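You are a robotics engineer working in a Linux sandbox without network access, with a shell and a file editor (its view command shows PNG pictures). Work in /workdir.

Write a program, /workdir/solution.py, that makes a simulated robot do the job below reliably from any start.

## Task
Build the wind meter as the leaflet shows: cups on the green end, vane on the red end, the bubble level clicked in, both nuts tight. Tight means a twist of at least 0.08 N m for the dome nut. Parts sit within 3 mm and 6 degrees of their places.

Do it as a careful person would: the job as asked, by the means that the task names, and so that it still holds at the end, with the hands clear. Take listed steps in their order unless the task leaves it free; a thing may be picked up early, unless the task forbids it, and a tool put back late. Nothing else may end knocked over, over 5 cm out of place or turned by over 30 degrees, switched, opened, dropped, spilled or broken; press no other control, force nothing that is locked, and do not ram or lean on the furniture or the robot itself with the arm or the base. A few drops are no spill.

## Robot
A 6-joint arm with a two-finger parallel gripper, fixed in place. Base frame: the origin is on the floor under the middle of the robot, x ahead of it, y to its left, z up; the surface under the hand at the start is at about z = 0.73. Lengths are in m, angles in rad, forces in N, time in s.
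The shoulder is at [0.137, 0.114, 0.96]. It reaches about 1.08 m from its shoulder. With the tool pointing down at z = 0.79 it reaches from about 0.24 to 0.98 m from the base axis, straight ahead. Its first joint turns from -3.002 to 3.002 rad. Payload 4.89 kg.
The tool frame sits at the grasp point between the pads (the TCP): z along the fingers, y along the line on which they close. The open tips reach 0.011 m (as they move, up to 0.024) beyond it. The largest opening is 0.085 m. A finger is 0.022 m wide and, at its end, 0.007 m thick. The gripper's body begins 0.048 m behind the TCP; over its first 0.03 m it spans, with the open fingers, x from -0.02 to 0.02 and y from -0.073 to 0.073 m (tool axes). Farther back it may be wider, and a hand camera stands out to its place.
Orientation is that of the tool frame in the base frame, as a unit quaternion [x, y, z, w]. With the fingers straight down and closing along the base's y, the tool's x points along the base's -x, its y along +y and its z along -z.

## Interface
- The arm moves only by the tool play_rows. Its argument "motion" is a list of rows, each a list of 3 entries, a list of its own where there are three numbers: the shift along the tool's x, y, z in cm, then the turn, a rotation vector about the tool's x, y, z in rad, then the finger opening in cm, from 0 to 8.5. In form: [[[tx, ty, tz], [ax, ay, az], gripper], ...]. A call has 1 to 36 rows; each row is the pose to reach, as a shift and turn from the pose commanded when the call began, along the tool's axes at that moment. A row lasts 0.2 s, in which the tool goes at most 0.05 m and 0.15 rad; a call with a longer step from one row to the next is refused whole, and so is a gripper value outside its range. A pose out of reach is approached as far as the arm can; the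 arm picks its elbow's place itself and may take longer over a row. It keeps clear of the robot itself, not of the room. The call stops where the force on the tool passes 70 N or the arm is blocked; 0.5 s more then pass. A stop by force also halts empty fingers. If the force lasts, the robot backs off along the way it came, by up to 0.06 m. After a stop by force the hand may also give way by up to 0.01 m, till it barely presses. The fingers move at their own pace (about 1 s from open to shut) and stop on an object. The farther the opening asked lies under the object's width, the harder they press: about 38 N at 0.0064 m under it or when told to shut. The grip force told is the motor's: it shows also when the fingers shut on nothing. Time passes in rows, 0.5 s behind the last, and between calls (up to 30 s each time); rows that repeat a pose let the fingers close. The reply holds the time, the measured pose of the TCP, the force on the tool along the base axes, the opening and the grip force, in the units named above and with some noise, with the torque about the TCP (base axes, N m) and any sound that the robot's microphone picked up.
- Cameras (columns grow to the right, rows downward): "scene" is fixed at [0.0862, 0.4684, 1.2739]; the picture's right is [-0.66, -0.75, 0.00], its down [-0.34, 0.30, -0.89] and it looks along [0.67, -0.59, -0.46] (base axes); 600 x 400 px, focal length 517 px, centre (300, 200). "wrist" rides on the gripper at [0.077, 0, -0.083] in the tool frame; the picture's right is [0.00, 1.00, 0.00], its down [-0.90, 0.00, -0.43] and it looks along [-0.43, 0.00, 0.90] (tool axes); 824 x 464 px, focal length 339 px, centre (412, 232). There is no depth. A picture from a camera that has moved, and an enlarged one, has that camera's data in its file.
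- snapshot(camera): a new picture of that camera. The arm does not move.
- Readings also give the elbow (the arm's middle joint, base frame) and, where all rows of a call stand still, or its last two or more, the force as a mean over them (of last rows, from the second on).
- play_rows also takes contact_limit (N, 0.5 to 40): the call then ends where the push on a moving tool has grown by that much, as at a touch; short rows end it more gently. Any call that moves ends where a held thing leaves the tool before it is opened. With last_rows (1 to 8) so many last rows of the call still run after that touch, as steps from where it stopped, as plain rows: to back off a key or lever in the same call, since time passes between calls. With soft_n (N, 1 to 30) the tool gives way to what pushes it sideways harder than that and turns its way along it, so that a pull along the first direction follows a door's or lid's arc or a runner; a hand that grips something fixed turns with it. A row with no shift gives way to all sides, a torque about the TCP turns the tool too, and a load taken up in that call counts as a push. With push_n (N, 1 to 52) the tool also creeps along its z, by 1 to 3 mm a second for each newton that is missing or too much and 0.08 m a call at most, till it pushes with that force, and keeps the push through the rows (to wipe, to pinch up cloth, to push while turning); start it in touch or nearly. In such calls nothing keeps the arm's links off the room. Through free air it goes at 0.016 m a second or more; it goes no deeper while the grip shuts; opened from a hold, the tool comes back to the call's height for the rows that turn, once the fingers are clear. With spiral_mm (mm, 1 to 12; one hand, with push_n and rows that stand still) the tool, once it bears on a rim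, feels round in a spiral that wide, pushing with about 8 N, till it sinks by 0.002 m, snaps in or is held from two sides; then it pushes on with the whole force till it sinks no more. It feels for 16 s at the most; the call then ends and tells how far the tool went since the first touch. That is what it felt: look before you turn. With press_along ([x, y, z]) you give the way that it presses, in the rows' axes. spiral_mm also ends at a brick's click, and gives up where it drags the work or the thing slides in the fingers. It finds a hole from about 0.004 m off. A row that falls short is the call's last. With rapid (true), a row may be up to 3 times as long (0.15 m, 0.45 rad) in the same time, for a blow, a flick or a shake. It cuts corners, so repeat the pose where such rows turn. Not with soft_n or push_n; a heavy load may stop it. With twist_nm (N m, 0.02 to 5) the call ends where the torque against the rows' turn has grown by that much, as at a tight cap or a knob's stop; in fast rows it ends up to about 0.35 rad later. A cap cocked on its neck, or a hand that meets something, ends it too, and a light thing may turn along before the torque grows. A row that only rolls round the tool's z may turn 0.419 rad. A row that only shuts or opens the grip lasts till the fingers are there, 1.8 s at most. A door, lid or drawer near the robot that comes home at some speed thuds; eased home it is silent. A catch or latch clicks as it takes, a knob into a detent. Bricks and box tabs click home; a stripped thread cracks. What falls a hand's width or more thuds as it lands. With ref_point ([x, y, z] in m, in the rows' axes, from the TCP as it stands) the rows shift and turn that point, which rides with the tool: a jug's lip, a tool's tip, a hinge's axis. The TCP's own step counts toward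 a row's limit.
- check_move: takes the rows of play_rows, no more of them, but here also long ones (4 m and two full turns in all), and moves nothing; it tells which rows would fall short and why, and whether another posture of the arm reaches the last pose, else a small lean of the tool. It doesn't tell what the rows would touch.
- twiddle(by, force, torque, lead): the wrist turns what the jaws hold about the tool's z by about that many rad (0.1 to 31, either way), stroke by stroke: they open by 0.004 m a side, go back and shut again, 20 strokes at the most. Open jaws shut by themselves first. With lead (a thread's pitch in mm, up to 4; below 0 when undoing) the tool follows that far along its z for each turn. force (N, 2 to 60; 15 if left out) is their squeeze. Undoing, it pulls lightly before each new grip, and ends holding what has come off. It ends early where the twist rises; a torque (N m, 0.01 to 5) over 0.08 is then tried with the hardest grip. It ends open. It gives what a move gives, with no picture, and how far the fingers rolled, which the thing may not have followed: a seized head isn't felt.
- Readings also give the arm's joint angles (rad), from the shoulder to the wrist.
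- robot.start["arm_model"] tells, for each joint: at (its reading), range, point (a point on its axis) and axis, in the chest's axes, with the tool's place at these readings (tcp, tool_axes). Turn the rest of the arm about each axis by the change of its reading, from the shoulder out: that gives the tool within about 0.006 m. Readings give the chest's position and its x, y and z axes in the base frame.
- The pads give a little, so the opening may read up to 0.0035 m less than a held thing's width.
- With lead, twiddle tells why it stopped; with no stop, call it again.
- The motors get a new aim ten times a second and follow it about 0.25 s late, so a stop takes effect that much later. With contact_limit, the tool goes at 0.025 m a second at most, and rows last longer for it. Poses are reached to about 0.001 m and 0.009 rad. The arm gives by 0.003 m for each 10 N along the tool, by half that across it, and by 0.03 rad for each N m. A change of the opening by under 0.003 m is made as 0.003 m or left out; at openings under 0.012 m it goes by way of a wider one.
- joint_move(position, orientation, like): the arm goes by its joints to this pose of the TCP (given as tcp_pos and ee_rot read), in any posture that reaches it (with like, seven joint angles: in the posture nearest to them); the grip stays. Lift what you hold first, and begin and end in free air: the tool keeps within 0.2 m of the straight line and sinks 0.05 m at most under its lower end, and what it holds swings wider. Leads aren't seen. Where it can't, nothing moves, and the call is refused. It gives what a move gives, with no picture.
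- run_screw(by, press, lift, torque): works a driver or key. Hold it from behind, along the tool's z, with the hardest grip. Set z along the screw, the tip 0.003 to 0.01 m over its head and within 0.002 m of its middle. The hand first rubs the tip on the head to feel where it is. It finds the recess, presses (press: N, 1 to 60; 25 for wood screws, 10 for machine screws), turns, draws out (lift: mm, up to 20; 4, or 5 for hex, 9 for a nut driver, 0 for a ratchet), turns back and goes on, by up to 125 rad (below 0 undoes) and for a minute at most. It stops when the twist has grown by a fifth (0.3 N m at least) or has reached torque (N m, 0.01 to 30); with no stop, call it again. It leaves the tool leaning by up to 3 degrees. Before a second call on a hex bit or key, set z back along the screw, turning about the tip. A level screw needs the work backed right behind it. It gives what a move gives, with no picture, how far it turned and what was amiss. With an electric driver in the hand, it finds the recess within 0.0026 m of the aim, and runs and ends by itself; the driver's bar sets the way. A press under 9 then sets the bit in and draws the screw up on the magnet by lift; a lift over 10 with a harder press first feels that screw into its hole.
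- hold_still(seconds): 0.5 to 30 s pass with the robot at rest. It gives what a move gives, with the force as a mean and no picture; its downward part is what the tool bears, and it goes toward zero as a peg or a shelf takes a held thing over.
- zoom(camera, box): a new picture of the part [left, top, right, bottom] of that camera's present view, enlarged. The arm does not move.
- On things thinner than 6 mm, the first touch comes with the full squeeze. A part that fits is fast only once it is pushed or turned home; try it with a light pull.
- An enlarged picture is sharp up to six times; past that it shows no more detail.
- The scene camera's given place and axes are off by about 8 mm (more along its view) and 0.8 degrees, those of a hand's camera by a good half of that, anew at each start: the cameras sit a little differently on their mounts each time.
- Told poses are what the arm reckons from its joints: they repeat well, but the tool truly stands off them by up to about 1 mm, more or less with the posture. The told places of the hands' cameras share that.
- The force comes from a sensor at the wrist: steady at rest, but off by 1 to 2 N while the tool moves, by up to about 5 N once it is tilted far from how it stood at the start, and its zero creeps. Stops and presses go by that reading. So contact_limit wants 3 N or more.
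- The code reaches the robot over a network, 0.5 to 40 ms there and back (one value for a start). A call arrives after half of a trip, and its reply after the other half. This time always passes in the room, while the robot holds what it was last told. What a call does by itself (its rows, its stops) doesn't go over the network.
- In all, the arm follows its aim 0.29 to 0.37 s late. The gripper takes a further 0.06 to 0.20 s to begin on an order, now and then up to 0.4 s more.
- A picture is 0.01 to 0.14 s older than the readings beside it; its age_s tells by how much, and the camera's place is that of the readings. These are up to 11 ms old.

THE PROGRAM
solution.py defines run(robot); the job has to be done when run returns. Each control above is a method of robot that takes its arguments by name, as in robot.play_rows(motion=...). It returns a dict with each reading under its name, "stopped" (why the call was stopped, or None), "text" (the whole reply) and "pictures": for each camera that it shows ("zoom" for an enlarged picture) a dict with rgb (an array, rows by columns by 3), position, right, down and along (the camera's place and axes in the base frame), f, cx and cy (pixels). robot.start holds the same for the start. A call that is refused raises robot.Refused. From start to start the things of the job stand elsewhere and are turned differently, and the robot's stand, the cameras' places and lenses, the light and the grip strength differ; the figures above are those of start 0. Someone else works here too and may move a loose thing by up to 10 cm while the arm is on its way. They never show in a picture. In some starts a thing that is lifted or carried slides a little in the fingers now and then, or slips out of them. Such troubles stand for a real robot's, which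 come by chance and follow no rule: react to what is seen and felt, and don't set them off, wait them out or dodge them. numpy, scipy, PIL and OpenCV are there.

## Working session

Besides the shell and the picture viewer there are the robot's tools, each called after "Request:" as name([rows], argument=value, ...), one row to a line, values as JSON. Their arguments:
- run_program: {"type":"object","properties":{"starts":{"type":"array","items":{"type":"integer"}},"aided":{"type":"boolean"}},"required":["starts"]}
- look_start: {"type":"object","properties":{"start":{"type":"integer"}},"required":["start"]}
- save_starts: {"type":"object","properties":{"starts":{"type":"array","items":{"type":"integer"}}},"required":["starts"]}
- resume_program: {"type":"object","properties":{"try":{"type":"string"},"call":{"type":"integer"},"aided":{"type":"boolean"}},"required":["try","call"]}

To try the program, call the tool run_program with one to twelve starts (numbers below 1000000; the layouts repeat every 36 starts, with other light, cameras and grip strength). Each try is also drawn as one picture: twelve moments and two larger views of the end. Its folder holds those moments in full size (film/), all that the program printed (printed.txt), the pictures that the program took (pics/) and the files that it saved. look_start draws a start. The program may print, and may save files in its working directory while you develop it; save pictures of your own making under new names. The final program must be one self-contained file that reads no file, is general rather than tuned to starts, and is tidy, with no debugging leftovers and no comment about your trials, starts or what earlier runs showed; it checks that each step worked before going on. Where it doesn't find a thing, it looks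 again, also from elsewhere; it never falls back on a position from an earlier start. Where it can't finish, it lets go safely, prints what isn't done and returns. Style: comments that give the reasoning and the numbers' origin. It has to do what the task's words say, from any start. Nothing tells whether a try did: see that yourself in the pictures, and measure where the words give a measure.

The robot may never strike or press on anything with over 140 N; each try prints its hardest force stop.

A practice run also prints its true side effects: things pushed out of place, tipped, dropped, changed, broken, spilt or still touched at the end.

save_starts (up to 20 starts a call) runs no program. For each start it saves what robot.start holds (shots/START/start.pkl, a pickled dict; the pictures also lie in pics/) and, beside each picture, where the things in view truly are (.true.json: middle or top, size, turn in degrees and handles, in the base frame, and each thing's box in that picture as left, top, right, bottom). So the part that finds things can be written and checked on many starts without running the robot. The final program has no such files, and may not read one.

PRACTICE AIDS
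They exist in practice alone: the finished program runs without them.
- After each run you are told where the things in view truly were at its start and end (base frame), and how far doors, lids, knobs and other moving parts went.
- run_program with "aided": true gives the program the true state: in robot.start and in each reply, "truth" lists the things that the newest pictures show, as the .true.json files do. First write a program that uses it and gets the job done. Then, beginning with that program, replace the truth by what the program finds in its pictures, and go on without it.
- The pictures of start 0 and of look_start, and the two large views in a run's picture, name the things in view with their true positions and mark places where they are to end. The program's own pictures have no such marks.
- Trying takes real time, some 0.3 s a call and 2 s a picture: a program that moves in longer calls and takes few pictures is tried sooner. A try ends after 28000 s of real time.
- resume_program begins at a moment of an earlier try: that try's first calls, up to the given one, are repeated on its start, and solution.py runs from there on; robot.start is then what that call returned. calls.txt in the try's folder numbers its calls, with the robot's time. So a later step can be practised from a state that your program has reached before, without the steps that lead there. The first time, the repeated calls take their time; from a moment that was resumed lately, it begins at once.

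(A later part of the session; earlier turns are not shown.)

```bash
cd /workdir/dev; cat p1_geo.py p2_kit.py p4_arm.py
```

```text
import copy
import itertools

import cv2
import numpy as np
from scipy.optimize import least_squares
from scipy.spatial import cKDTree
from scipy.spatial.transform import Rotation

MM = 0.001
DEG = np.pi / 180
X, Y, Z = np.eye(3)
SAME = np.eye(4)


class Trouble(Exception):
    """A step did not work out; the text says how."""


# ----------------------------------------------------------------------------------------
# Poses (4 x 4 matrices)
# ----------------------------------------------------------------------------------------

def length(v):
    return np.linalg.norm(v, axis=-1)


def unit(v):
    return v / np.maximum(length(v), 1e-12)[..., None]


def wrap(angle, period=2 * np.pi):
    return (angle + period / 2) % period - period / 2


def pose(axes=np.eye(3), origin=(0, 0, 0)):
    result = np.eye(4)
    result[:3, :3], result[:3, 3] = axes, origin
    return result


def shift(vector):
    return pose(origin=vector)


def turn(vector):
    return pose(cv2.Rodrigues(np.asarray(vector, float))[0])


def raised(place, height):
    return shift(height * Z) @ place


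def turn_vector(place):
    return Rotation.from_matrix(place[:3, :3]).as_rotvec()


def inverse(place):
    return pose(place[:3, :3].T, -place[:3, 3] @ place[:3, :3])


def apply(place, points):
    return np.asarray(points) @ place[:3, :3].T + place[:3, 3]


def heading(vector):
    return np.arctan2(vector[1], vector[0])


def level_way(angle):
    return np.array([np.cos(angle), np.sin(angle), 0])


def blend(first, last, share):
    """The pose that share of the way from first to last."""
    result = first @ turn(share * turn_vector(inverse(first) @ last))
    result[:3, 3] = first[:3, 3] + share * (last[:3, 3] - first[:3, 3])
    return result


def pointing_down(yaw, lean=0.0):
    """Fingers down and leaning toward yaw, with the camera on the side they lean away from."""
    return turn(yaw * Z) @ turn(-lean * Y) @ pose(np.diag([-1.0, 1, -1]))


# ----------------------------------------------------------------------------------------
# Shapes
# ----------------------------------------------------------------------------------------

def along_lines(starts, ends, spacing):
    """Evenly spread points on straight lines, with each line's direction."""
    starts, ends = np.asarray(starts, float), np.asarray(ends, float)
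    counts = np.ceil(length(ends - starts) / spacing).astype(int)
    line = np.repeat(np.arange(len(counts)), counts)
    share = np.concatenate([(np.arange(n) + 0.5) / max(n, 1) for n in counts])
    return starts[line] + share[:, None] * (ends - starts)[line], unit(ends - starts)[line]


def along_circle(radius, height, spacing):
    angle = np.linspace(0, 2 * np.pi, max(8, int(2 * np.pi * radius / spacing)), endpoint=False)
    cos, sin = np.cos(angle), np.sin(angle)
    return np.c_[radius * cos, radius * sin, height + 0 * cos], np.c_[-sin, cos, 0 * cos]


def joined(pairs):
    return tuple(np.concatenate(column) for column in zip(*pairs))


class Solid:
    """An outline (mm, anticlockwise) spun about z or, given a thickness, drawn out along y."""

    GRID = 0.1 * MM

    def __init__(self, outline, thickness=None, place=SAME, rings=(), squares=()):
        self.outline = np.array(outline, float) * MM
        self.half = thickness and thickness * MM / 2
        self.place = place
        sides = unit(np.roll(self.outline, -1, 0) - self.outline)
        bends = np.arccos(np.clip((sides * np.roll(sides, 1, 0)).sum(1), -1, 1))
        self.corners = self.outline[bends > 25 * DEG]
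        # A sharp corner shows all round, as do the given rings (radius, height), which are
        # printed on the solid. A blunt one shows only where it forms the silhouette.
        self.rings = [c for c in self.outline[bends > 55 * DEG] if c[0] > 0] + [np.array(r) * MM for r in rings]
        self.blunt = [(self.outline[k], sides[[k - 1, k]]) for k in np.flatnonzero((bends > 25 * DEG) & (bends <= 55 * DEG))]
        self.squares = squares      # the mouths of sockets
        # The inside is kept as a bitmap, pared by 0.2 mm so that no edge hides itself.
        self.low = self.outline.min(0) - 5 * self.GRID
        cells = np.round((self.outline - self.low) / self.GRID).astype(np.int32)
        if not self.half:
            cells[self.outline[:, 0] == 0, 0] = 0
        bitmap = cv2.fillPoly(np.zeros(cells.max(0)[::-1] + 6, np.uint8), [cells], 1)
        self.bitmap = cv2.erode(bitmap, np.ones((5, 5))) > 0

    def holds(self, points):
        x, y, z = np.moveaxis(apply(inverse(self.place), points), -1, 0)
        across = x if self.half else np.hypot(x, y)
        rows, columns = self.bitmap.shape
        inside = self.bitmap[np.clip((z - self.low[1]) / self.GRID + 0.5, 0, rows - 1).astype(int),
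                             np.clip((across - self.low[0]) / self.GRID + 0.5, 0, columns - 1).astype(int)]
        return inside & (np.abs(y) < self.half - 0.2 * MM) if self.half else inside

    def edges(self, eye, spacing):
        """Points and directions of all lines that may show in a picture taken from eye."""
        flat, way = along_lines(self.outline, np.roll(self.outline, -1, 0), spacing)
        if self.half:
            found = [(np.insert(flat, 1, y, 1), np.insert(way, 1, 0, 1)) for y in (-self.half, self.half)]
            found.append(along_lines(*(np.insert(self.corners, 1, y, 1) for y in (-self.half, self.half)), spacing))
        else:
            found = [along_circle(*ring, spacing) for ring in self.rings]
            found += [along_lines(s, np.roll(s, -1, 0), spacing) for s in self.squares]
            eye = apply(inverse(self.place), eye)
            found += self.horizons(eye, flat, way)
            for (radius, height), sides in self.blunt:
                points, ways = along_circle(radius, height, spacing)
                facing = [(np.cross(ways, Z) * up - Z * out) * (eye - points) for out, up in sides]
                keep = facing[0].sum(1) * facing[1].sum(1) < 0
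                found.append((points[keep], ways[keep]))
        points, ways = joined(found)
        return apply(self.place, points), ways @ self.place[:3, :3].T

    @staticmethod
    def horizons(eye, flat, way):
        """Where the line of sight grazes the spun surface, left and right."""
        (radius, height), (outward, upward) = flat.T, (way[:, 1], -way[:, 0])
        cos = radius - upward * (eye[2] - height) / np.where(outward > 0.01, outward, 1e-9)
        cos /= max(np.hypot(eye[0], eye[1]), 1e-9)
        keep = (np.abs(cos) < 1) & (outward > 0.01)
        found = []
        for side in (-1, 1):
            angle = heading(eye) + side * np.arccos(cos[keep])
            spoke = np.c_[np.cos(angle), np.sin(angle), 0 * angle]
            points = spoke * radius[keep, None] + Z * height[keep, None]
            normals = spoke * outward[keep, None] + Z * upward[keep, None]
            found.append((points, unit(np.cross(normals, eye - points))))
        return found

    def skin(self, spacing):
        """Points all over the surface."""
        flat = np.r_[self.outline, along_lines(self.outline, np.roll(self.outline, -1, 0), spacing)[0]]
        if self.half:
            cells = np.argwhere(self.bitmap[::round(spacing / self.GRID), ::round(spacing / self.GRID)])
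            face = self.low + cells[:, ::-1] * spacing
            layers = np.linspace(-self.half, self.half, int(2 * self.half / spacing) + 2)
            found = [np.insert(flat, 1, y, 1) for y in layers] + [np.insert(face, 1, y, 1) for y in layers[[0, -1]]]
        else:
            found = [along_circle(*ring, spacing)[0] for ring in flat]
        points = apply(self.place, np.concatenate(found))
        return points[np.unique(np.round(points * 2 / spacing), axis=0, return_index=True)[1]]


class Shape:
    """A rigid thing made of solids."""

    def __init__(self, name, *solids, spacing=3 * MM):
        self.name, self.solids = name, solids
        self.skin = np.concatenate([solid.skin(spacing) for solid in solids])
        self.low, self.high = self.skin.min(0), self.skin.max(0)
        self.middle = (self.low + self.high) / 2
        self.size = length(self.high - self.low)

    def holds(self, points):
        return np.any([solid.holds(points) for solid in self.solids], 0)

    def edges(self, eye, spacing):
        """The edges that the shape does not hide from eye itself."""
        points, ways = joined([solid.edges(eye, spacing) for solid in self.solids])
        steps = np.r_[0, np.geomspace(0.3 * MM, 8 * MM, 14), np.arange(9 * MM, min(self.size, 0.1), 1.2 * MM)]
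        hidden = self.holds(points[:, None] + steps[:, None] * unit(eye - points)[:, None]).any(1)
        return points[~hidden], ways[~hidden]


def assembled(name, members):
    """One shape made of several, each with its place."""
    solids = []
    for shape, place in members:
        for solid in map(copy.copy, shape.solids):
            solid.place = place @ solid.place
            solids.append(solid)
    return Shape(name, *solids)


def block(x_from, x_to, z_from, z_to, thickness, place=SAME):
    return Solid([(x_from, z_from), (x_to, z_from), (x_to, z_to), (x_from, z_to)], thickness, place)


def drum(radius, z_from, z_to, place=SAME):
    return Solid([(0, z_from), (radius, z_from), (radius, z_to), (0, z_to)], place=place)


def arc(radius, z_middle, from_degrees, to_degrees):
    angles = np.linspace(from_degrees, to_degrees, 31) * DEG
    return list(zip(np.round(radius * np.cos(angles), 6), z_middle + radius * np.sin(angles)))


# ----------------------------------------------------------------------------------------
# The kit. Sizes are in mm, measured in enlarged pictures of the hand camera. A round part
# has its origin in the middle of its underside. A part with a peg has it where peg and stem
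# cross, with x along the stem and the peg down.
# ----------------------------------------------------------------------------------------

BORE = 3.3                  # radius of every bore; the shafts have 3.0
SOCKET_RADIUS = 13.4 * MM   # from a hub's axis to the middle of a socket
HUB_FACE = 16 * MM          # the face with the sockets
HUB_HEIGHT = 22 * MM
STEM_HALF = 3 * MM          # stems are 6 mm square and rest on the hub's face
PEG_WIDTH = 8 * MM          # along the stem
PEG_DEPTH = 11 * MM         # how far a peg goes into its socket
BOWL = np.array([56, 3, 0]) * MM   # middle of a cup's rim
HALF_SPAN = 115 * MM        # from the middle of the cross arm to a shaft
BEAM_TOP = 50 * MM
THREAD_PITCH = 1 * MM       # M6


def sensor(name):
    return Shape(name, Solid([(BORE, 0), (13.5, 0), (13.5, 8.5), (BORE, 8.5)], rings=[(13.5, 6.9)]))


def housing(name, top):
    return Shape(name, Solid([(15, 0), (19, 0), (19, 13), (13.5, 21), (13.5, top - 0.8), (12.7, top),
                              (10.3, top), (9.8, top - 0.6), (9.8, top - 3), (BORE, top - 3),
                              (BORE, 12), (15, 12)], rings=[(10.1, top)]))


def hub(name, sockets):
    """Each socket is given by its direction in degrees and its width."""
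    mouths = [apply(turn(angle * DEG * Z) @ shift([SOCKET_RADIUS, 0, HUB_FACE]),
                    np.array([(-1, -1, 0), (1, -1, 0), (1, 1, 0), (-1, 1, 0)]) * (8.6, width, 0) * MM / 2)
              for angle, width in sockets]
    return Shape(name, Solid([(BORE, 0), (21, 0), (21, 15.4), (20.4, 16), (7.5, 16), (7.5, 22), (BORE, 22)],
                             rings=[(20.7, 15.7)], squares=mouths))


def peg(width):
    return Solid([(-2.8, -14.4), (2.8, -14.4), (4, -13.2), (4, 3), (-4, 3), (-4, -13.2)], width)


def shaft(top, place=SAME):
    return Solid([(0, top - 25), (3, top - 25), (3, top - 2), (2, top), (0, top)], place=place)


LEVEL = Shape("bubble level", Solid([(0, 0), (9.9, 0), (9.9, 11.3), (9.2, 12), (0, 12)],
                                    rings=[(3.95, 12), (3.55, 12), (2.3, 12)]))
SPEED_SENSOR = sensor("speed sensor")
DIRECTION_SENSOR = sensor("direction sensor")
TALL_HOUSING = housing("tall housing", 50)
SHORT_HOUSING = housing("short housing", 28)
SEAL_RINGS = [(7.9, 6), (5.05, 6)]
BEARING = Shape("ball bearing", Solid([(BORE, 0), (9.4, 0), (9.4, 5.6), (8.9, 6), (BORE, 6)], rings=SEAL_RINGS))
CUP_HUB = hub("cup hub", [(0, 8.6), (120, 8.6), (240, 8.6)])
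VANE_HUB = hub("vane hub", [(0, 6.6), (180, 11.6)])
NUT = Shape("dome nut", Solid([(3, 0), (12, 0), (12, 10.7)] + arc(13.2, 4.8, 29, 90) + [(0, 12), (3, 12)]))
CUP = Shape("wind cup", peg(8), block(4, 37, -2.8, 2.8, 5.6),
            Solid(arc(20, 0, -90, 0) + arc(18.7, 0, 0, -90), place=shift(BOWL) @ turn(-90 * DEG * X)))
TAIL = Shape("vane tail", peg(11), block(4, 50, -3, 3, 6),
             Solid([(35, -3), (60, -11.3), (98, -11.3), (100, -10.3), (100.7, -8.5), (104.3, 46.5), (103.5, 49),
                    (101, 50.3), (83.5, 50.3), (81.5, 49.5), (35, 3)], 2))
POINTER = Shape("vane pointer", peg(6), block(4, 26, -3, 3, 6),
                Solid([(0, 26), (4.5, 26), (7, 29.3), (7, 42), (4.5, 51.5), (1.5, 57.7), (0, 57.7)],
                      place=turn(90 * DEG * Y)))

# The cross arm has its origin under the middle of its foot and x toward the red end.
GREEN, RED = shift(-HALF_SPAN * X), shift(HALF_SPAN * X)
SEAT = Solid([(10.5, 50), (12.3, 50), (12.3, 53.8), (10.5, 53.8)])
CROSS_ARM = Shape("cross arm", drum(50, 0, 13), drum(13, 13, 36.5), block(-115, 115, 36.5, 50, 28), SEAT,
                  drum(19.1, 33.5, 50.4, GREEN), drum(3, 50.4, 110.6, GREEN), shaft(135.6, GREEN),
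                  drum(19.1, 33.5, 50.4, RED), drum(3, 50.4, 88.6, RED), shaft(113.6, RED))
SHAFT_TIP = Shape("shaft", shaft(0))
LEVEL_SEAT = Shape("seat of the level", SEAT)

# What holds the parts at the start. A rack has its origin on the mat under a socket of its
# rail, with x the way the stems point.
BEARING_STAND = Shape("bearing stand", drum(14.5, 0, 3.5), drum(5.5, 3.5, 11))
CUP_RACK = Shape("cup rack", block(-21, 70, 0, 5, 156), block(-13, 13, 5, 23, 156))
VANE_RACK = Shape("vane rack", block(-21, 78, 0, 5, 110), block(-13, 13, 5, 23, 110))
# An A3 board that leans back by 28 degrees; taking it as steeper errs on the safe side.
LEAFLET = Shape("leaflet", block(0, 3, 0, 305, 425, turn(25 * DEG * Y)), spacing=8 * MM)
MAT_TOP, TABLE_TOP = 0.738, 0.730
MAT_HALF = np.array([0.18, 0.41])


# ----------------------------------------------------------------------------------------
# The hand, as boxes in the tool frame
# ----------------------------------------------------------------------------------------

PAD_HALF = 11 * MM


def tip_reach(opening):
    """How far the tips stand beyond the TCP. They swing on 57 mm links, from 24 mm to 11 mm."""
    return 11 * MM + 57 * MM * (np.sqrt(1 - (opening / 2 / (57 * MM) - 0.103) ** 2) - 0.767)


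def hand_boxes(opening):
    """Lower and upper corners: pad, pad holder, knuckle and links of each finger, then the rest."""
    side, tip = opening / 2 / MM, tip_reach(opening) / MM
    finger = [((-11, side, tip - 38), (11, side + 7, tip)),
              ((-8, side + 7, tip - 38), (8, side + 14, tip - 3)),
              ((-14, side, tip - 58), (14, side + 32, tip - 36)),
              ((-20, min(side, 12 + side / 3), -48), (20, min(side + 48, 73), tip - 50))]
    mirrored = [((a[0], -b[1], a[2]), (b[0], -a[1], b[2])) for a, b in finger]
    rest = [((-20, -73, -95), (20, 73, -48)), ((-40, -42, -190), (40, 42, -92)),
            ((-56, -20, -128), (-30, 20, -78)), ((38, -16, -128), (100, 16, -80)),
            ((-65, -65, -305), (65, 65, -180))]
    return np.array(finger + mirrored + rest).transpose(1, 0, 2) * MM


# ----------------------------------------------------------------------------------------
# The arm and the hand camera
# ----------------------------------------------------------------------------------------

ROW_SHIFT, ROW_TURN, ROWS = 0.045, 0.13, 36     # a little under the limits of play_rows
STIFFNESS = 2.2 / MM    # with which the tool presses, in N for each m that its aim lies deeper


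class Arm:
    """Moves by absolute poses, and works out beforehand which of them the arm reaches."""

    def __init__(self, robot):
        self.robot = robot
        model = robot.start["arm_model"]
        real = [k for k, axis in enumerate(model["axis"]) if np.any(axis)]
        self.real, self.limits = real, np.array(model["range"])[real]
        base, shoulder, elbow, wrist, bend, _ = np.array(model["point"])[real]
        sideways, outward = np.array(model["axis"])[real][[1, 4]]
        self.base = base + robot.start["chest position"]
        self.upper_arm, self.forearm = (length(v - (v @ sideways) * sideways) for v in (elbow - shoulder, wrist - elbow))
        self.side_step = (bend - base) @ sideways
        self.wrist_step = abs((model["tcp"] - bend) @ outward)
        self.hand_length = (model["tcp"] - bend) @ np.array(model["tool_axes"][2])
        self.offset = np.zeros(3)
        self.told = ""      # the replies since it was last cleared, with the sounds heard
        self.note(robot.start)
        self.aim = self.place.copy()
        self.opening = min(self.width, 85 * MM)
        self.loaded = False     # whether a part is meant to be between the fingers

    def note(self, reply):
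        self.place = pose(Rotation.from_quat(reply["ee_rot"]).as_matrix(), reply["tcp_pos"] + self.offset)
        self.joints = np.array(reply["joint angles"])[self.real]
        self.force = np.array(reply.get("mean force", reply["ft_force"]))
        self.width = reply["grip_width"]
        self.told += reply["text"]
        return reply["stopped"]

    def agree_with(self, hand):
        """The told places of tool and camera differ by up to 1 mm, with the posture.

        Things are measured by the camera, so each picture's word on the hand is taken.
        """
        change = shift(hand[:3, 3] - self.place[:3, 3])
        self.offset, self.place, self.aim = apply(change, self.offset), change @ self.place, change @ self.aim

    @property
    def flipped(self):
        return self.joints[4] < 0

    @property
    def holding(self):
        return self.width > self.opening + 2 * MM

    def solve(self, place, flipped=False):
        """Joint angles for a pose, elbow up, or None if it is out of easy reach."""
        tool_x, _, tool_z, tcp = place[:3].T
        centre = tcp - self.hand_length * tool_z - self.base
        if length(centre[:2]) < 0.28:
            return None
        swing = heading(centre) - np.arcsin(self.side_step / length(centre[:2]))
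        out, side = level_way(swing), level_way(swing + np.pi / 2)
        bend = np.arccos(np.clip(tool_z @ side, -1, 1)) * (-1 if flipped else 1)
        if abs(np.sin(bend)) < 0.35:    # near this stretch the wrist would spin round
            return None
        pitch = np.arctan2(-(tool_z @ out) / np.sin(bend), -tool_z[2] / np.sin(bend))
        link = np.cos(pitch) * out - np.sin(pitch) * Z
        roll = np.arctan2(tool_x @ np.cross(link, tool_z), -tool_x @ link)
        wrist = centre - self.wrist_step * link
        cos = (((wrist @ out) ** 2 + wrist[2] ** 2 - self.upper_arm ** 2 - self.forearm ** 2)
               / (2 * self.upper_arm * self.forearm))
        if not -1 < cos < np.cos(0.22):     # 5 mm short of the stretched arm
            return None
        elbow = np.arccos(cos)
        shoulder = np.arctan2(wrist @ out, wrist[2]) - np.arctan2(self.forearm * np.sin(elbow),
                                                                 self.upper_arm + self.forearm * cos)
        middle = self.limits[3].mean()
        joints = np.array([wrap(swing), shoulder, elbow, middle + wrap(shoulder + elbow - pitch - middle), bend, roll])
        return joints if ((joints > self.limits[:, 0] + 0.15) & (joints < self.limits[:, 1] - 0.15)).all() else None

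    def forward(self, joints):
        """The tool's pose at these joint angles, and points along the wrist and the forearm."""
        swing, shoulder, elbow, wrist_turn, bend, roll = joints
        out, side = level_way(swing), level_way(swing + np.pi / 2)
        upper, fore = (np.sin(angle) * out + np.cos(angle) * Z for angle in (shoulder, shoulder + elbow))
        end = self.base + self.upper_arm * upper + self.forearm * fore
        wrist = end + self.side_step * side
        pitch = shoulder + elbow - wrist_turn
        link = np.cos(pitch) * out - np.sin(pitch) * Z
        tool_z = np.cos(bend) * side + np.sin(bend) * np.cross(side, link)
        tool_x = -np.cos(roll) * link + np.sin(roll) * np.cross(link, tool_z)
        place = pose(np.array([tool_x, np.cross(tool_z, tool_x), tool_z]).T,
                     wrist + self.wrist_step * link + self.hand_length * tool_z)
        return place, np.array([wrist, (wrist + end) / 2, end, end - 0.08 * fore, end - 0.16 * fore])

    def bearing(self, point):
        """The yaw in which the hand leans straight away from the shoulder."""
        away = (point - self.base)[:2]
        return heading(away) - np.arcsin(min(1, self.side_step / length(away)))

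    def move(self, *places, opening=None, step=ROW_SHIFT, rest=0, **options):
        """Go through the places on straight lines. Gives the reason if the robot stopped."""
        if opening is not None:
            self.opening = float(np.clip(opening, 0, 85 * MM))
        path, last = [], self.aim
        for place in places or [self.aim]:
            between = inverse(last) @ place
            count = int(max(length(between[:3, 3]) / step, length(turn_vector(between)) / ROW_TURN) + 0.999)
            path += [blend(last, place, (k + 1) / max(count, 1)) for k in range(max(count, 1))]
            last = place
        path += [last] * rest
        while path:
            # A call ends before its turn nears half a circle, where rotation vectors jump.
            moves = [inverse(self.aim) @ place for place in path[:ROWS]]
            moves = list(itertools.takewhile(lambda m: length(turn_vector(m)) < 2.8, moves))
            rows = [[(100 * m[:3, 3]).tolist(), turn_vector(m).tolist(), 100 * self.opening] for m in moves]
            stopped = self.note(self.robot.play_rows(motion=rows, **options))
            if stopped:
                self.aim = self.place.copy() if "measured one" in stopped else self.nearest([self.aim] + path[:len(rows)])
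                if self.loaded and "left the tool" in stopped:
                    raise Trouble("the part slipped out of the fingers")
                return stopped
            self.aim, path = path[len(rows) - 1], path[len(rows):]
        return None

    def nearest(self, path):
        """The pose on a path that the tool has got to."""
        fine = [blend(a, b, share) for a, b in zip(path, path[1:]) for share in np.linspace(0, 1, 21)]
        miss = [inverse(place) @ self.place for place in fine]
        best = fine[np.argmin([length(m[:3, 3]) + 0.03 * length(turn_vector(m)) for m in miss])].copy()
        way = unit(path[-1][:3, 3] - path[0][:3, 3])
        best[:3, 3] += way * ((self.place[:3, 3] - best[:3, 3]) @ way)
        return best

    def settle(self, place, close=0.75 * MM):
        """In free air: go to a pose, and take up any drift between this aim and the robot's own.

        The arm takes its aim in steps of 0.9 mm and 9 mrad, so a smaller miss tells nothing.
        """
        if not np.array_equal(place, self.aim):
            self.move(place, rest=2)
        for _ in range(2):
            miss = inverse(place) @ self.place
            if length(miss[:3, 3]) < close and length(turn_vector(miss)) < close / (80 * MM):
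                break
            self.aim = blend(self.aim, self.place, 0.6 if length(miss[:3, 3]) < 2 * MM else 1)
            self.move(place, rest=2)

    def grip(self, opening):
        self.move(opening=opening, rest=2)
        return self.width

    def feel(self, way, limit=4.0, step=1 * MM):
        """Go along a way until the push has grown by limit; True at such a touch.

        A stop takes a third of a second, in which 1 mm rows add about 4 N.
        """
        return self.move(shift(way) @ self.aim, step=step, contact_limit=limit) is not None

    def swing(self, place, joints):
        """Change between the two postures of the wrist, which no straight move can."""
        like = np.zeros(7)
        like[self.real] = joints
        stopped = self.note(self.robot.joint_move(position=place[:3, 3].tolist(), like=like.tolist(),
                                                  orientation=Rotation.from_matrix(place[:3, :3]).as_quat().tolist()))
        self.aim = self.place.copy()
        return stopped

    def twiddle(self, angle, torque):
        """Screw on what is between the fingers. Gives how far they rolled, and why they stopped."""
        reply = self.robot.twiddle(by=angle, force=15, torque=torque, lead=THREAD_PITCH / MM)
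        stopped = self.note(reply)
        self.aim, self.opening = self.place.copy(), self.width
        return reply["fingers rolled"], stopped


class Eye:
    """The hand camera. Its true place on the hand is found once, by calibrate."""

    def __init__(self, arm):
        self.arm = arm
        picture = arm.robot.start["pictures"]["wrist"]
        self.mount = inverse(arm.place) @ told_camera(picture)
        self.focal, self.size = picture["f"], np.array(picture["rgb"].shape[1::-1])
        self.correction = SAME

    def zoom(self, box):
        picture = self.arm.robot.zoom(camera="wrist", box=[int(round(edge)) for edge in box])["pictures"]["zoom"]
        hand = told_camera(picture) @ inverse(self.mount)
        self.arm.agree_with(hand)
        return View(picture, self.correction, hand, self.arm.width)

    def look(self, points, border=6 * MM):
        """An enlarged picture that takes in the points; six times is as sharp as it gets."""
        local = apply(inverse(self.arm.place @ self.mount @ self.correction), np.reshape(points, (-1, 3)))
        pixels = self.size / 2 + self.focal * local[:, :2] / np.maximum(local[:, 2:], 0.02)
        low, high = pixels.min(0), pixels.max(0)
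        needed = high - low + 2 * border * self.focal / max(local[:, 2].min(), 0.02)
        half = self.size / 2 * np.clip((needed / self.size).max(), 1 / 6, 1)
        middle = np.clip((low + high) / 2, half, self.size - half)
        return self.zoom(np.r_[middle - half, middle + half])

    def centre_on_tool(self, hands):
        """Take out of the mount that part of the offsets, at these hands, which turns with the tool."""
        matrix = np.vstack([np.c_[hand[:3, :2], np.eye(3)] for hand, _ in hands])
        print("   mount", np.linalg.lstsq(matrix, np.concatenate([offset for _, offset in hands]), rcond=None)[0] / MM)    #DEV
        self.mount[:2, 3] += np.linalg.lstsq(matrix, np.concatenate([offset for _, offset in hands]), rcond=None)[0][:2]

    def stand(self, point, distance, hand, off_axis, aside=0.0):
        """The hand, moved to where the camera sees a point off_axis from the tool's z, toward the fingers."""
        ray = unit(np.array([-np.tan(off_axis), np.tan(aside), 1]))
        return shift(point - apply(hand, self.mount[:3, 3] + distance * ray)) @ hand

    def takes_in(self, hand, points):
        """Whether the points lie between the picture's upper edge and the fingertips."""
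        x, y, z = (apply(inverse(hand), points) - self.mount[:3, 3]).T
        return ((-x > np.tan(-6 * DEG) * z) & (-x < np.tan(30 * DEG) * z) & (np.abs(y) < 0.9 * z)).all()
```

```bash
cd /workdir/dev; cat p6_bench.py
```

```text
# ----------------------------------------------------------------------------------------
# The bench: what stands where, and moves and looks that keep clear of it
# ----------------------------------------------------------------------------------------

WIDE_BERTH = 12 * MM    # kept from all things on the way
LINK_RADIUS = 62 * MM   # of the wrist and the forearm
OPEN = 85 * MM


def is_sideways(hand):
    """A hand that points nearly level is reached with the wrist turned over."""
    return hand[2, 2] > -0.4


def hand_gap(hand, opening, points):
    """The least distance from the hand to the points, up to 30 mm."""
    low, high = hand_boxes(opening)
    points = apply(inverse(hand), points)
    points = points[((points > low.min(0) - 30 * MM) & (points < high.max(0) + 30 * MM)).all(1), None]
    return length(np.maximum(np.maximum(low - points, points - high), 0)).min(initial=30 * MM)


class Space:
    """The room that some things leave to the hand and to what it holds."""

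    def __init__(self, arm, things, held=None):
        self.arm = arm
        self.points = np.concatenate([thing.points for thing in things] + [[(0, 0, -1.0)]])
        self.tree = cKDTree(self.points)
        self.held = None if held is None else held.points[::3]

    def gap(self, hand, opening, flipped=False, floor=MAT_TOP):
        """The least distance to a thing or the floor, up to 30 mm; -1 for a pose out of reach."""
        joints = self.arm.solve(hand, flipped)
        if joints is None:
            return -1.0
        links = self.arm.forward(joints)[1]
        low, high = hand_boxes(opening)
        upward = hand[2, :3]
        gaps = [30 * MM, self.tree.query(links, distance_upper_bound=0.1)[0].min() - LINK_RADIUS,
                links[:, 2].min() - LINK_RADIUS - MAT_TOP,
                hand[2, 3] + np.minimum(low * upward, high * upward).sum(1).min() - floor]
        gaps.append(hand_gap(hand, opening, self.points))
        if self.held is not None:
            held = apply(hand, self.held)
            gaps += [self.tree.query(held, distance_upper_bound=30 * MM)[0].min(), held[:, 2].min() - floor]
        return min(gaps)

    def hides(self, hand, eye, point):
        """Whether something stands in the line of sight, short of the point's last 25 mm."""
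        line = along_lines([eye], [point + 25 * MM * unit(eye - point)], 4 * MM)[0]
        trees = [self.tree] + ([] if self.held is None else [cKDTree(apply(hand, self.held))])
        return any(tree.query(line, distance_upper_bound=0.01)[0].min() < 8 * MM for tree in trees)


class Bench:
    def __init__(self, robot):
        self.arm = Arm(robot)
        self.eye = Eye(self.arm)
        self.things = []
        self.held = None    # a thing whose place is in the tool frame
        self.mat = find_mat([View(robot.start["pictures"]["scene"])])
        self.mat_colour = None

    def all(self, shape):
        return [thing for thing in self.things if thing.shape is shape]

    def space(self, *spared, loaded=True):
        return Space(self.arm, [t for t in self.things if t not in spared], self.held if loaded else None)

    # Moving

    def lifted(self, place, height, flipped):
        """The pose at a height over a place, drawn in toward the robot as far as the reach asks."""
        inward = unit((self.arm.base - place[:3, 3]) * (1, 1, 0))
        for drawn in np.arange(0, 0.3, 0.01):
            above = shift(max(height - place[2, 3], 0) * Z + drawn * inward) @ place
            if self.arm.solve(above, flipped) is not None:
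                return above
        return place

    def route(self, goal, opening):
        """The lowest way to a pose that keeps its berth. The joints turn evenly between its corners."""
        arm, space = self.arm, self.space()
        start, flipped = arm.aim, arm.flipped
        ends = [(place, max(space.gap(place, opening, flipped), 0)) for place in (start, goal)]
        for berth, back, height in itertools.product((WIDE_BERTH, 4 * MM), (0, 0.06), (0, 0.84, 0.88, 0.92, 0.96, 1.0, 1.06)):
            first, last = (place @ shift(-back * Z) for place in (start, goal))
            corners = [first, self.lifted(first, height, flipped), self.lifted(last, height, flipped), last, goal]
            joints = [arm.joints] + [arm.solve(place, flipped) for place in corners]
            if any(angles is None for angles in joints):
                continue
            path = []
            for first, last in zip(joints, joints[1:]):
                # No part of the hand moves by more than 20 mm from one trial to the next.
                count = int(np.abs(last - first) @ (0.9, 0.9, 0.5, 0.3, 0.25, 0.1) / (20 * MM) + 0.8)
                path += [arm.forward(first + (last - first) * (k + 1) / count)[0] for k in range(count)]
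            # Close to its ends the way may be as tight as they are.
            if all(space.gap(place, opening, flipped) >= min(
                    [berth] + [gap - 1.5 * MM + 0.1 * length(place[:3, 3] - end[:3, 3]) for end, gap in ends])
                   for place in path[:-1]):
                return thinned(start, path[:-1] + [goal])
        raise Trouble("there is no free way for the arm")

    def go(self, goal, opening=None, flipped=False):
        arm = self.arm
        if flipped != arm.flipped:
            self.flip(goal, flipped)
        opening = arm.opening if opening is None else opening
        path = self.route(goal, arm.width if self.held else opening)
        stopped = arm.move(*path, opening=opening, rest=2)
        if stopped:
            raise Trouble(f"the arm was stopped on its way: {stopped}")
        arm.settle(goal, 2 * MM)

    def flip(self, goal, flipped):
        """Turn the wrist over, high above the near side of the mat.

        Only the last joint but one moves, by 50 degrees, through the stretch where it is straight.
        """
        arm = self.arm
        spot = arm.base + 0.62 * level_way(heading(goal[:3, 3] - arm.base)) + 0.06 * Z
        joints = arm.solve(shift(spot) @ pointing_down(arm.bearing(spot)))
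        joints[3:] = joints[3] - 45 * DEG, (25 if flipped else -25) * DEG, np.clip(arm.joints[5], -2, 2)
        self.go(arm.forward(joints)[0], flipped=arm.flipped)
        joints[4] *= -1
        stopped = arm.swing(arm.forward(joints)[0], joints)
        if stopped or arm.flipped != flipped:
            raise Trouble(f"the wrist did not turn over: {stopped}")

    # Looking

    def viewpoint(self, spared, points, stands, unlike=(), flipped=False):
        """The first of the stands that is free and sees the points, from a side not yet seen."""
        space, sight, middle = self.space(), self.space(*spared), points.mean(0)
        for hand in stands:
            eye = apply(hand, self.eye.mount[:3, 3])
            if (all(unit(eye - middle) @ unit(view.eye - middle) < np.cos(22 * DEG) for view in unlike)
                    and self.eye.takes_in(hand, points) and space.gap(hand, self.arm.width, flipped) >= WIDE_BERTH
                    and not sight.hides(hand, eye, middle)):
                return hand
        return None

    def stands(self, point, near, slant, distance, across):
        """Poses for a look at a point; first those near a pose, at the slant and square to across."""
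        if is_sideways(near):
            axis = unit(np.cross(Z, near[:3, 2]))
            hands = [turn(yaw * Z) @ turn(dip * axis) @ near
                     for yaw in np.arange(-60, 61, 20) * DEG for dip in np.arange(15, 61, 15) * DEG]
        else:
            hands = [pointing_down(heading(np.cross(near[:3, 1], Z)) + yaw, lean)
                     for yaw in np.arange(-180, 180, 30) * DEG for lean in np.arange(-45, 46, 15) * DEG]
        found = []
        for hand in hands:
            turned = length(turn_vector(inverse(near) @ hand))
            for off_axis, back in itertools.product((0, 11 * DEG, 20 * DEG), (0, 0.03, 0.07, 0.13, 0.2)):
                stand = self.eye.stand(point, distance + back, hand, off_axis)
                sight = unit(apply(stand, self.eye.mount[:3, 3]) - point)
                found.append((length(stand[:3, 3] - near[:3, 3]) + 0.12 * turned + back
                              + 0.4 * abs(np.arccos(sight[2]) - slant) + abs(sight @ across), stand))
        return [hand for _, hand in sorted(found, key=lambda entry: entry[0])]

    def look_at(self, things, points, near, slant=0.0, unlike=(), across=np.zeros(3), distance=0.15):
        """An enlarged picture of points on the given things, with the wrist in the posture of near."""
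        middle, flipped = (points.min(0) + points.max(0)) / 2, is_sideways(near)
        hand = self.viewpoint(things, points, self.stands(middle, near, slant, distance, across), unlike, flipped)
        if hand is None:
            raise Trouble(f"there is no place to look at the {things[0].shape.name} from")
        self.go(hand, flipped=flipped)
        return self.look(points)

    def free_spots(self, part):
        """Spots on the mat with room for a part and the fingers, the roomiest of the near ones first."""
        spots = apply(self.mat, np.insert(patch(-6, 2, 14), 2, 0, 1) * 25 * MM)
        room = cKDTree(self.space(part).points[:, :2]).query(spots[:, :2])[0] - part.shape.size / 2
        merit = np.minimum(room, 0.04) - 0.05 * length(spots - self.arm.base)
        return [spots[k] for k in np.argsort(-merit)[:5] if room[k] > 5 * MM]

    def look(self, points):
        view = self.eye.look(points, 10 * MM)
        view.covers = self.all(CUP_RACK) + self.all(VANE_RACK)
        return view

    def overview(self, slant=0.0):
        """Six pictures that cover the mat and its verge, each from about 0.38 m."""
        views, size = [], self.eye.size
        yaw = heading(self.mat[:3, 0])
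        for forward, sideways in ((-0.1, -0.28), (-0.1, 0), (-0.1, 0.28), (0.11, 0.28), (0.11, 0), (0.11, -0.28)):
            point = apply(self.mat, (forward, sideways, 0))
            stands = (self.eye.stand(point, 0.38, pointing_down(yaw, lean), 12 * DEG)
                      for lean in slant + np.arange(0, 45, 4) * DEG)
            hand = next((hand for hand in stands if self.arm.solve(hand) is not None), None)
            if hand is not None:
                self.go(hand, None if self.held else OPEN)
                # The box leaves out the bottom third, which the fingers fill.
                views.append(self.eye.zoom(np.r_[size * (1 / 6, 0), size * (5 / 6, 2 / 3)]))
        return views

    def plan_of(self, views, covering=()):
        return Plan(views, self.mat, MAT_HALF + 0.11, self.mat_colour, covering)

    def first_survey(self):
        """Find the mat and the cross arm, and square the camera up roughly on the latter."""
        if self.mat is None:
            self.mat = shift(self.arm.place[:3, 3] * (1.4, 1.4, 0) + MAT_TOP * Z) @ turn(heading(self.arm.place[:3, 3]) * Z)
        for _ in range(3):
            views, guess = self.overview(), self.mat
            self.mat = find_mat(views)
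            if self.mat is None:
                raise Trouble("the mat is not in sight")
            if length(self.mat[:3, 3] - guess[:3, 3]) < 0.05 and length(turn_vector(inverse(guess) @ self.mat)) < 0.15:
                break
        self.mat_colour = np.median(np.concatenate([view.rgb[greenish(view.rgb)] for view in views]), 0)
        rough = self.plan_of(views).search(MARKS[CROSS_ARM], 1, ALL_ROUND)[0][1]
        sightings = [[], [], []]
        for view in views:
            if view.shows(apply(rough, CROSS_ARM.skin)).mean() > 0.35:
                place = locate([view], CROSS_ARM, rough, 20 * MM, 4 * DEG)[0]
                place, met = locate([view], CROSS_ARM, place, 4 * MM, 2 * DEG)
                for seen, end in zip(sightings, (GREEN, SAME, RED)):
                    point = apply(place @ end, BEAM_TOP * Z)
                    if met > 0.35 and view.shows(point):
                        seen.append((view, point))
        if any(sightings):
            self.correct(calibrate([seen for seen in sightings if seen], 0.5 * MM)[0], views)
        return views

    def correct(self, correction, views):
        self.eye.correction = correction
        for view in views:
            view.camera = view.told @ correction

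    def calibrate_on(self, bearing, views):
        """Find the camera's true place from looks at a bearing, whose seal shows sharply from all sides."""
        point, seen, hands = apply(bearing.place, 6 * MM * Z), [], []
        yaw = self.arm.bearing(point)
        for turned, lean, off_axis, aside, distance in (
                (0, 0, 10, 0, 0.24), (0, 25, 0, 0, 0.14), (0, -25, 25, 0, 0.14), (-80, 0, 10, 28, 0.15),
                (-150, -10, 22, 0, 0.14), (-80, 20, 5, -25, 0.16), (80, 20, 5, 25, 0.16), (80, 0, 10, -28, 0.15)):
            stands = (self.eye.stand(point, distance + back, pointing_down(yaw + (turned + veer) * DEG, lean * DEG),
                                     off_axis * DEG, aside * DEG)
                      for back in (0, 0.03, 0.07, 0.12) for veer in (0, 25, -25))
            hand = self.viewpoint([bearing], point[None], stands)
            if hand is None:
                continue
            self.go(hand)
            view = self.eye.look(point, 25 * MM)
            hands.append((view.hand, self.arm.offset))
            place = locate([view], BEARING, bearing.place, 14 * MM)[0]
            place = locate([view], BEARING, place, 2.5 * MM)[0]
            place, met = fit([view], BEARING, place, slack(8, 0.01))
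            if met > 0.45:
                # Only the line of sight counts, so the point is put back on the known height.
                seen.append((view, view.on_plane(view.project(apply(place, 6 * MM * Z)), point[2])))
        if len(seen) < 5:
            return False
        correction, residue = calibrate([seen], 0.15 * MM)
        print("   calibration", show(correction), round(residue * 1e3, 2))    #DEV
        if residue > 0.5 * MM:
            return False
        self.correct(correction, views)
        self.eye.centre_on_tool(hands)
        return True


def thinned(start, path):
    """Leave out as many of the poses as the length of a row allows."""
    kept = [start]
    for place, following in zip(path, path[1:]):
        step = inverse(kept[-1]) @ following
        bent = unit(place[:3, 3] - kept[-1][:3, 3]) @ unit(following[:3, 3] - place[:3, 3]) < 0.9
        if bent or length(step[:3, 3]) > ROW_SHIFT or length(turn_vector(step)) > ROW_TURN:
            kept.append(place)
    return kept[1:] + path[-1:]
```

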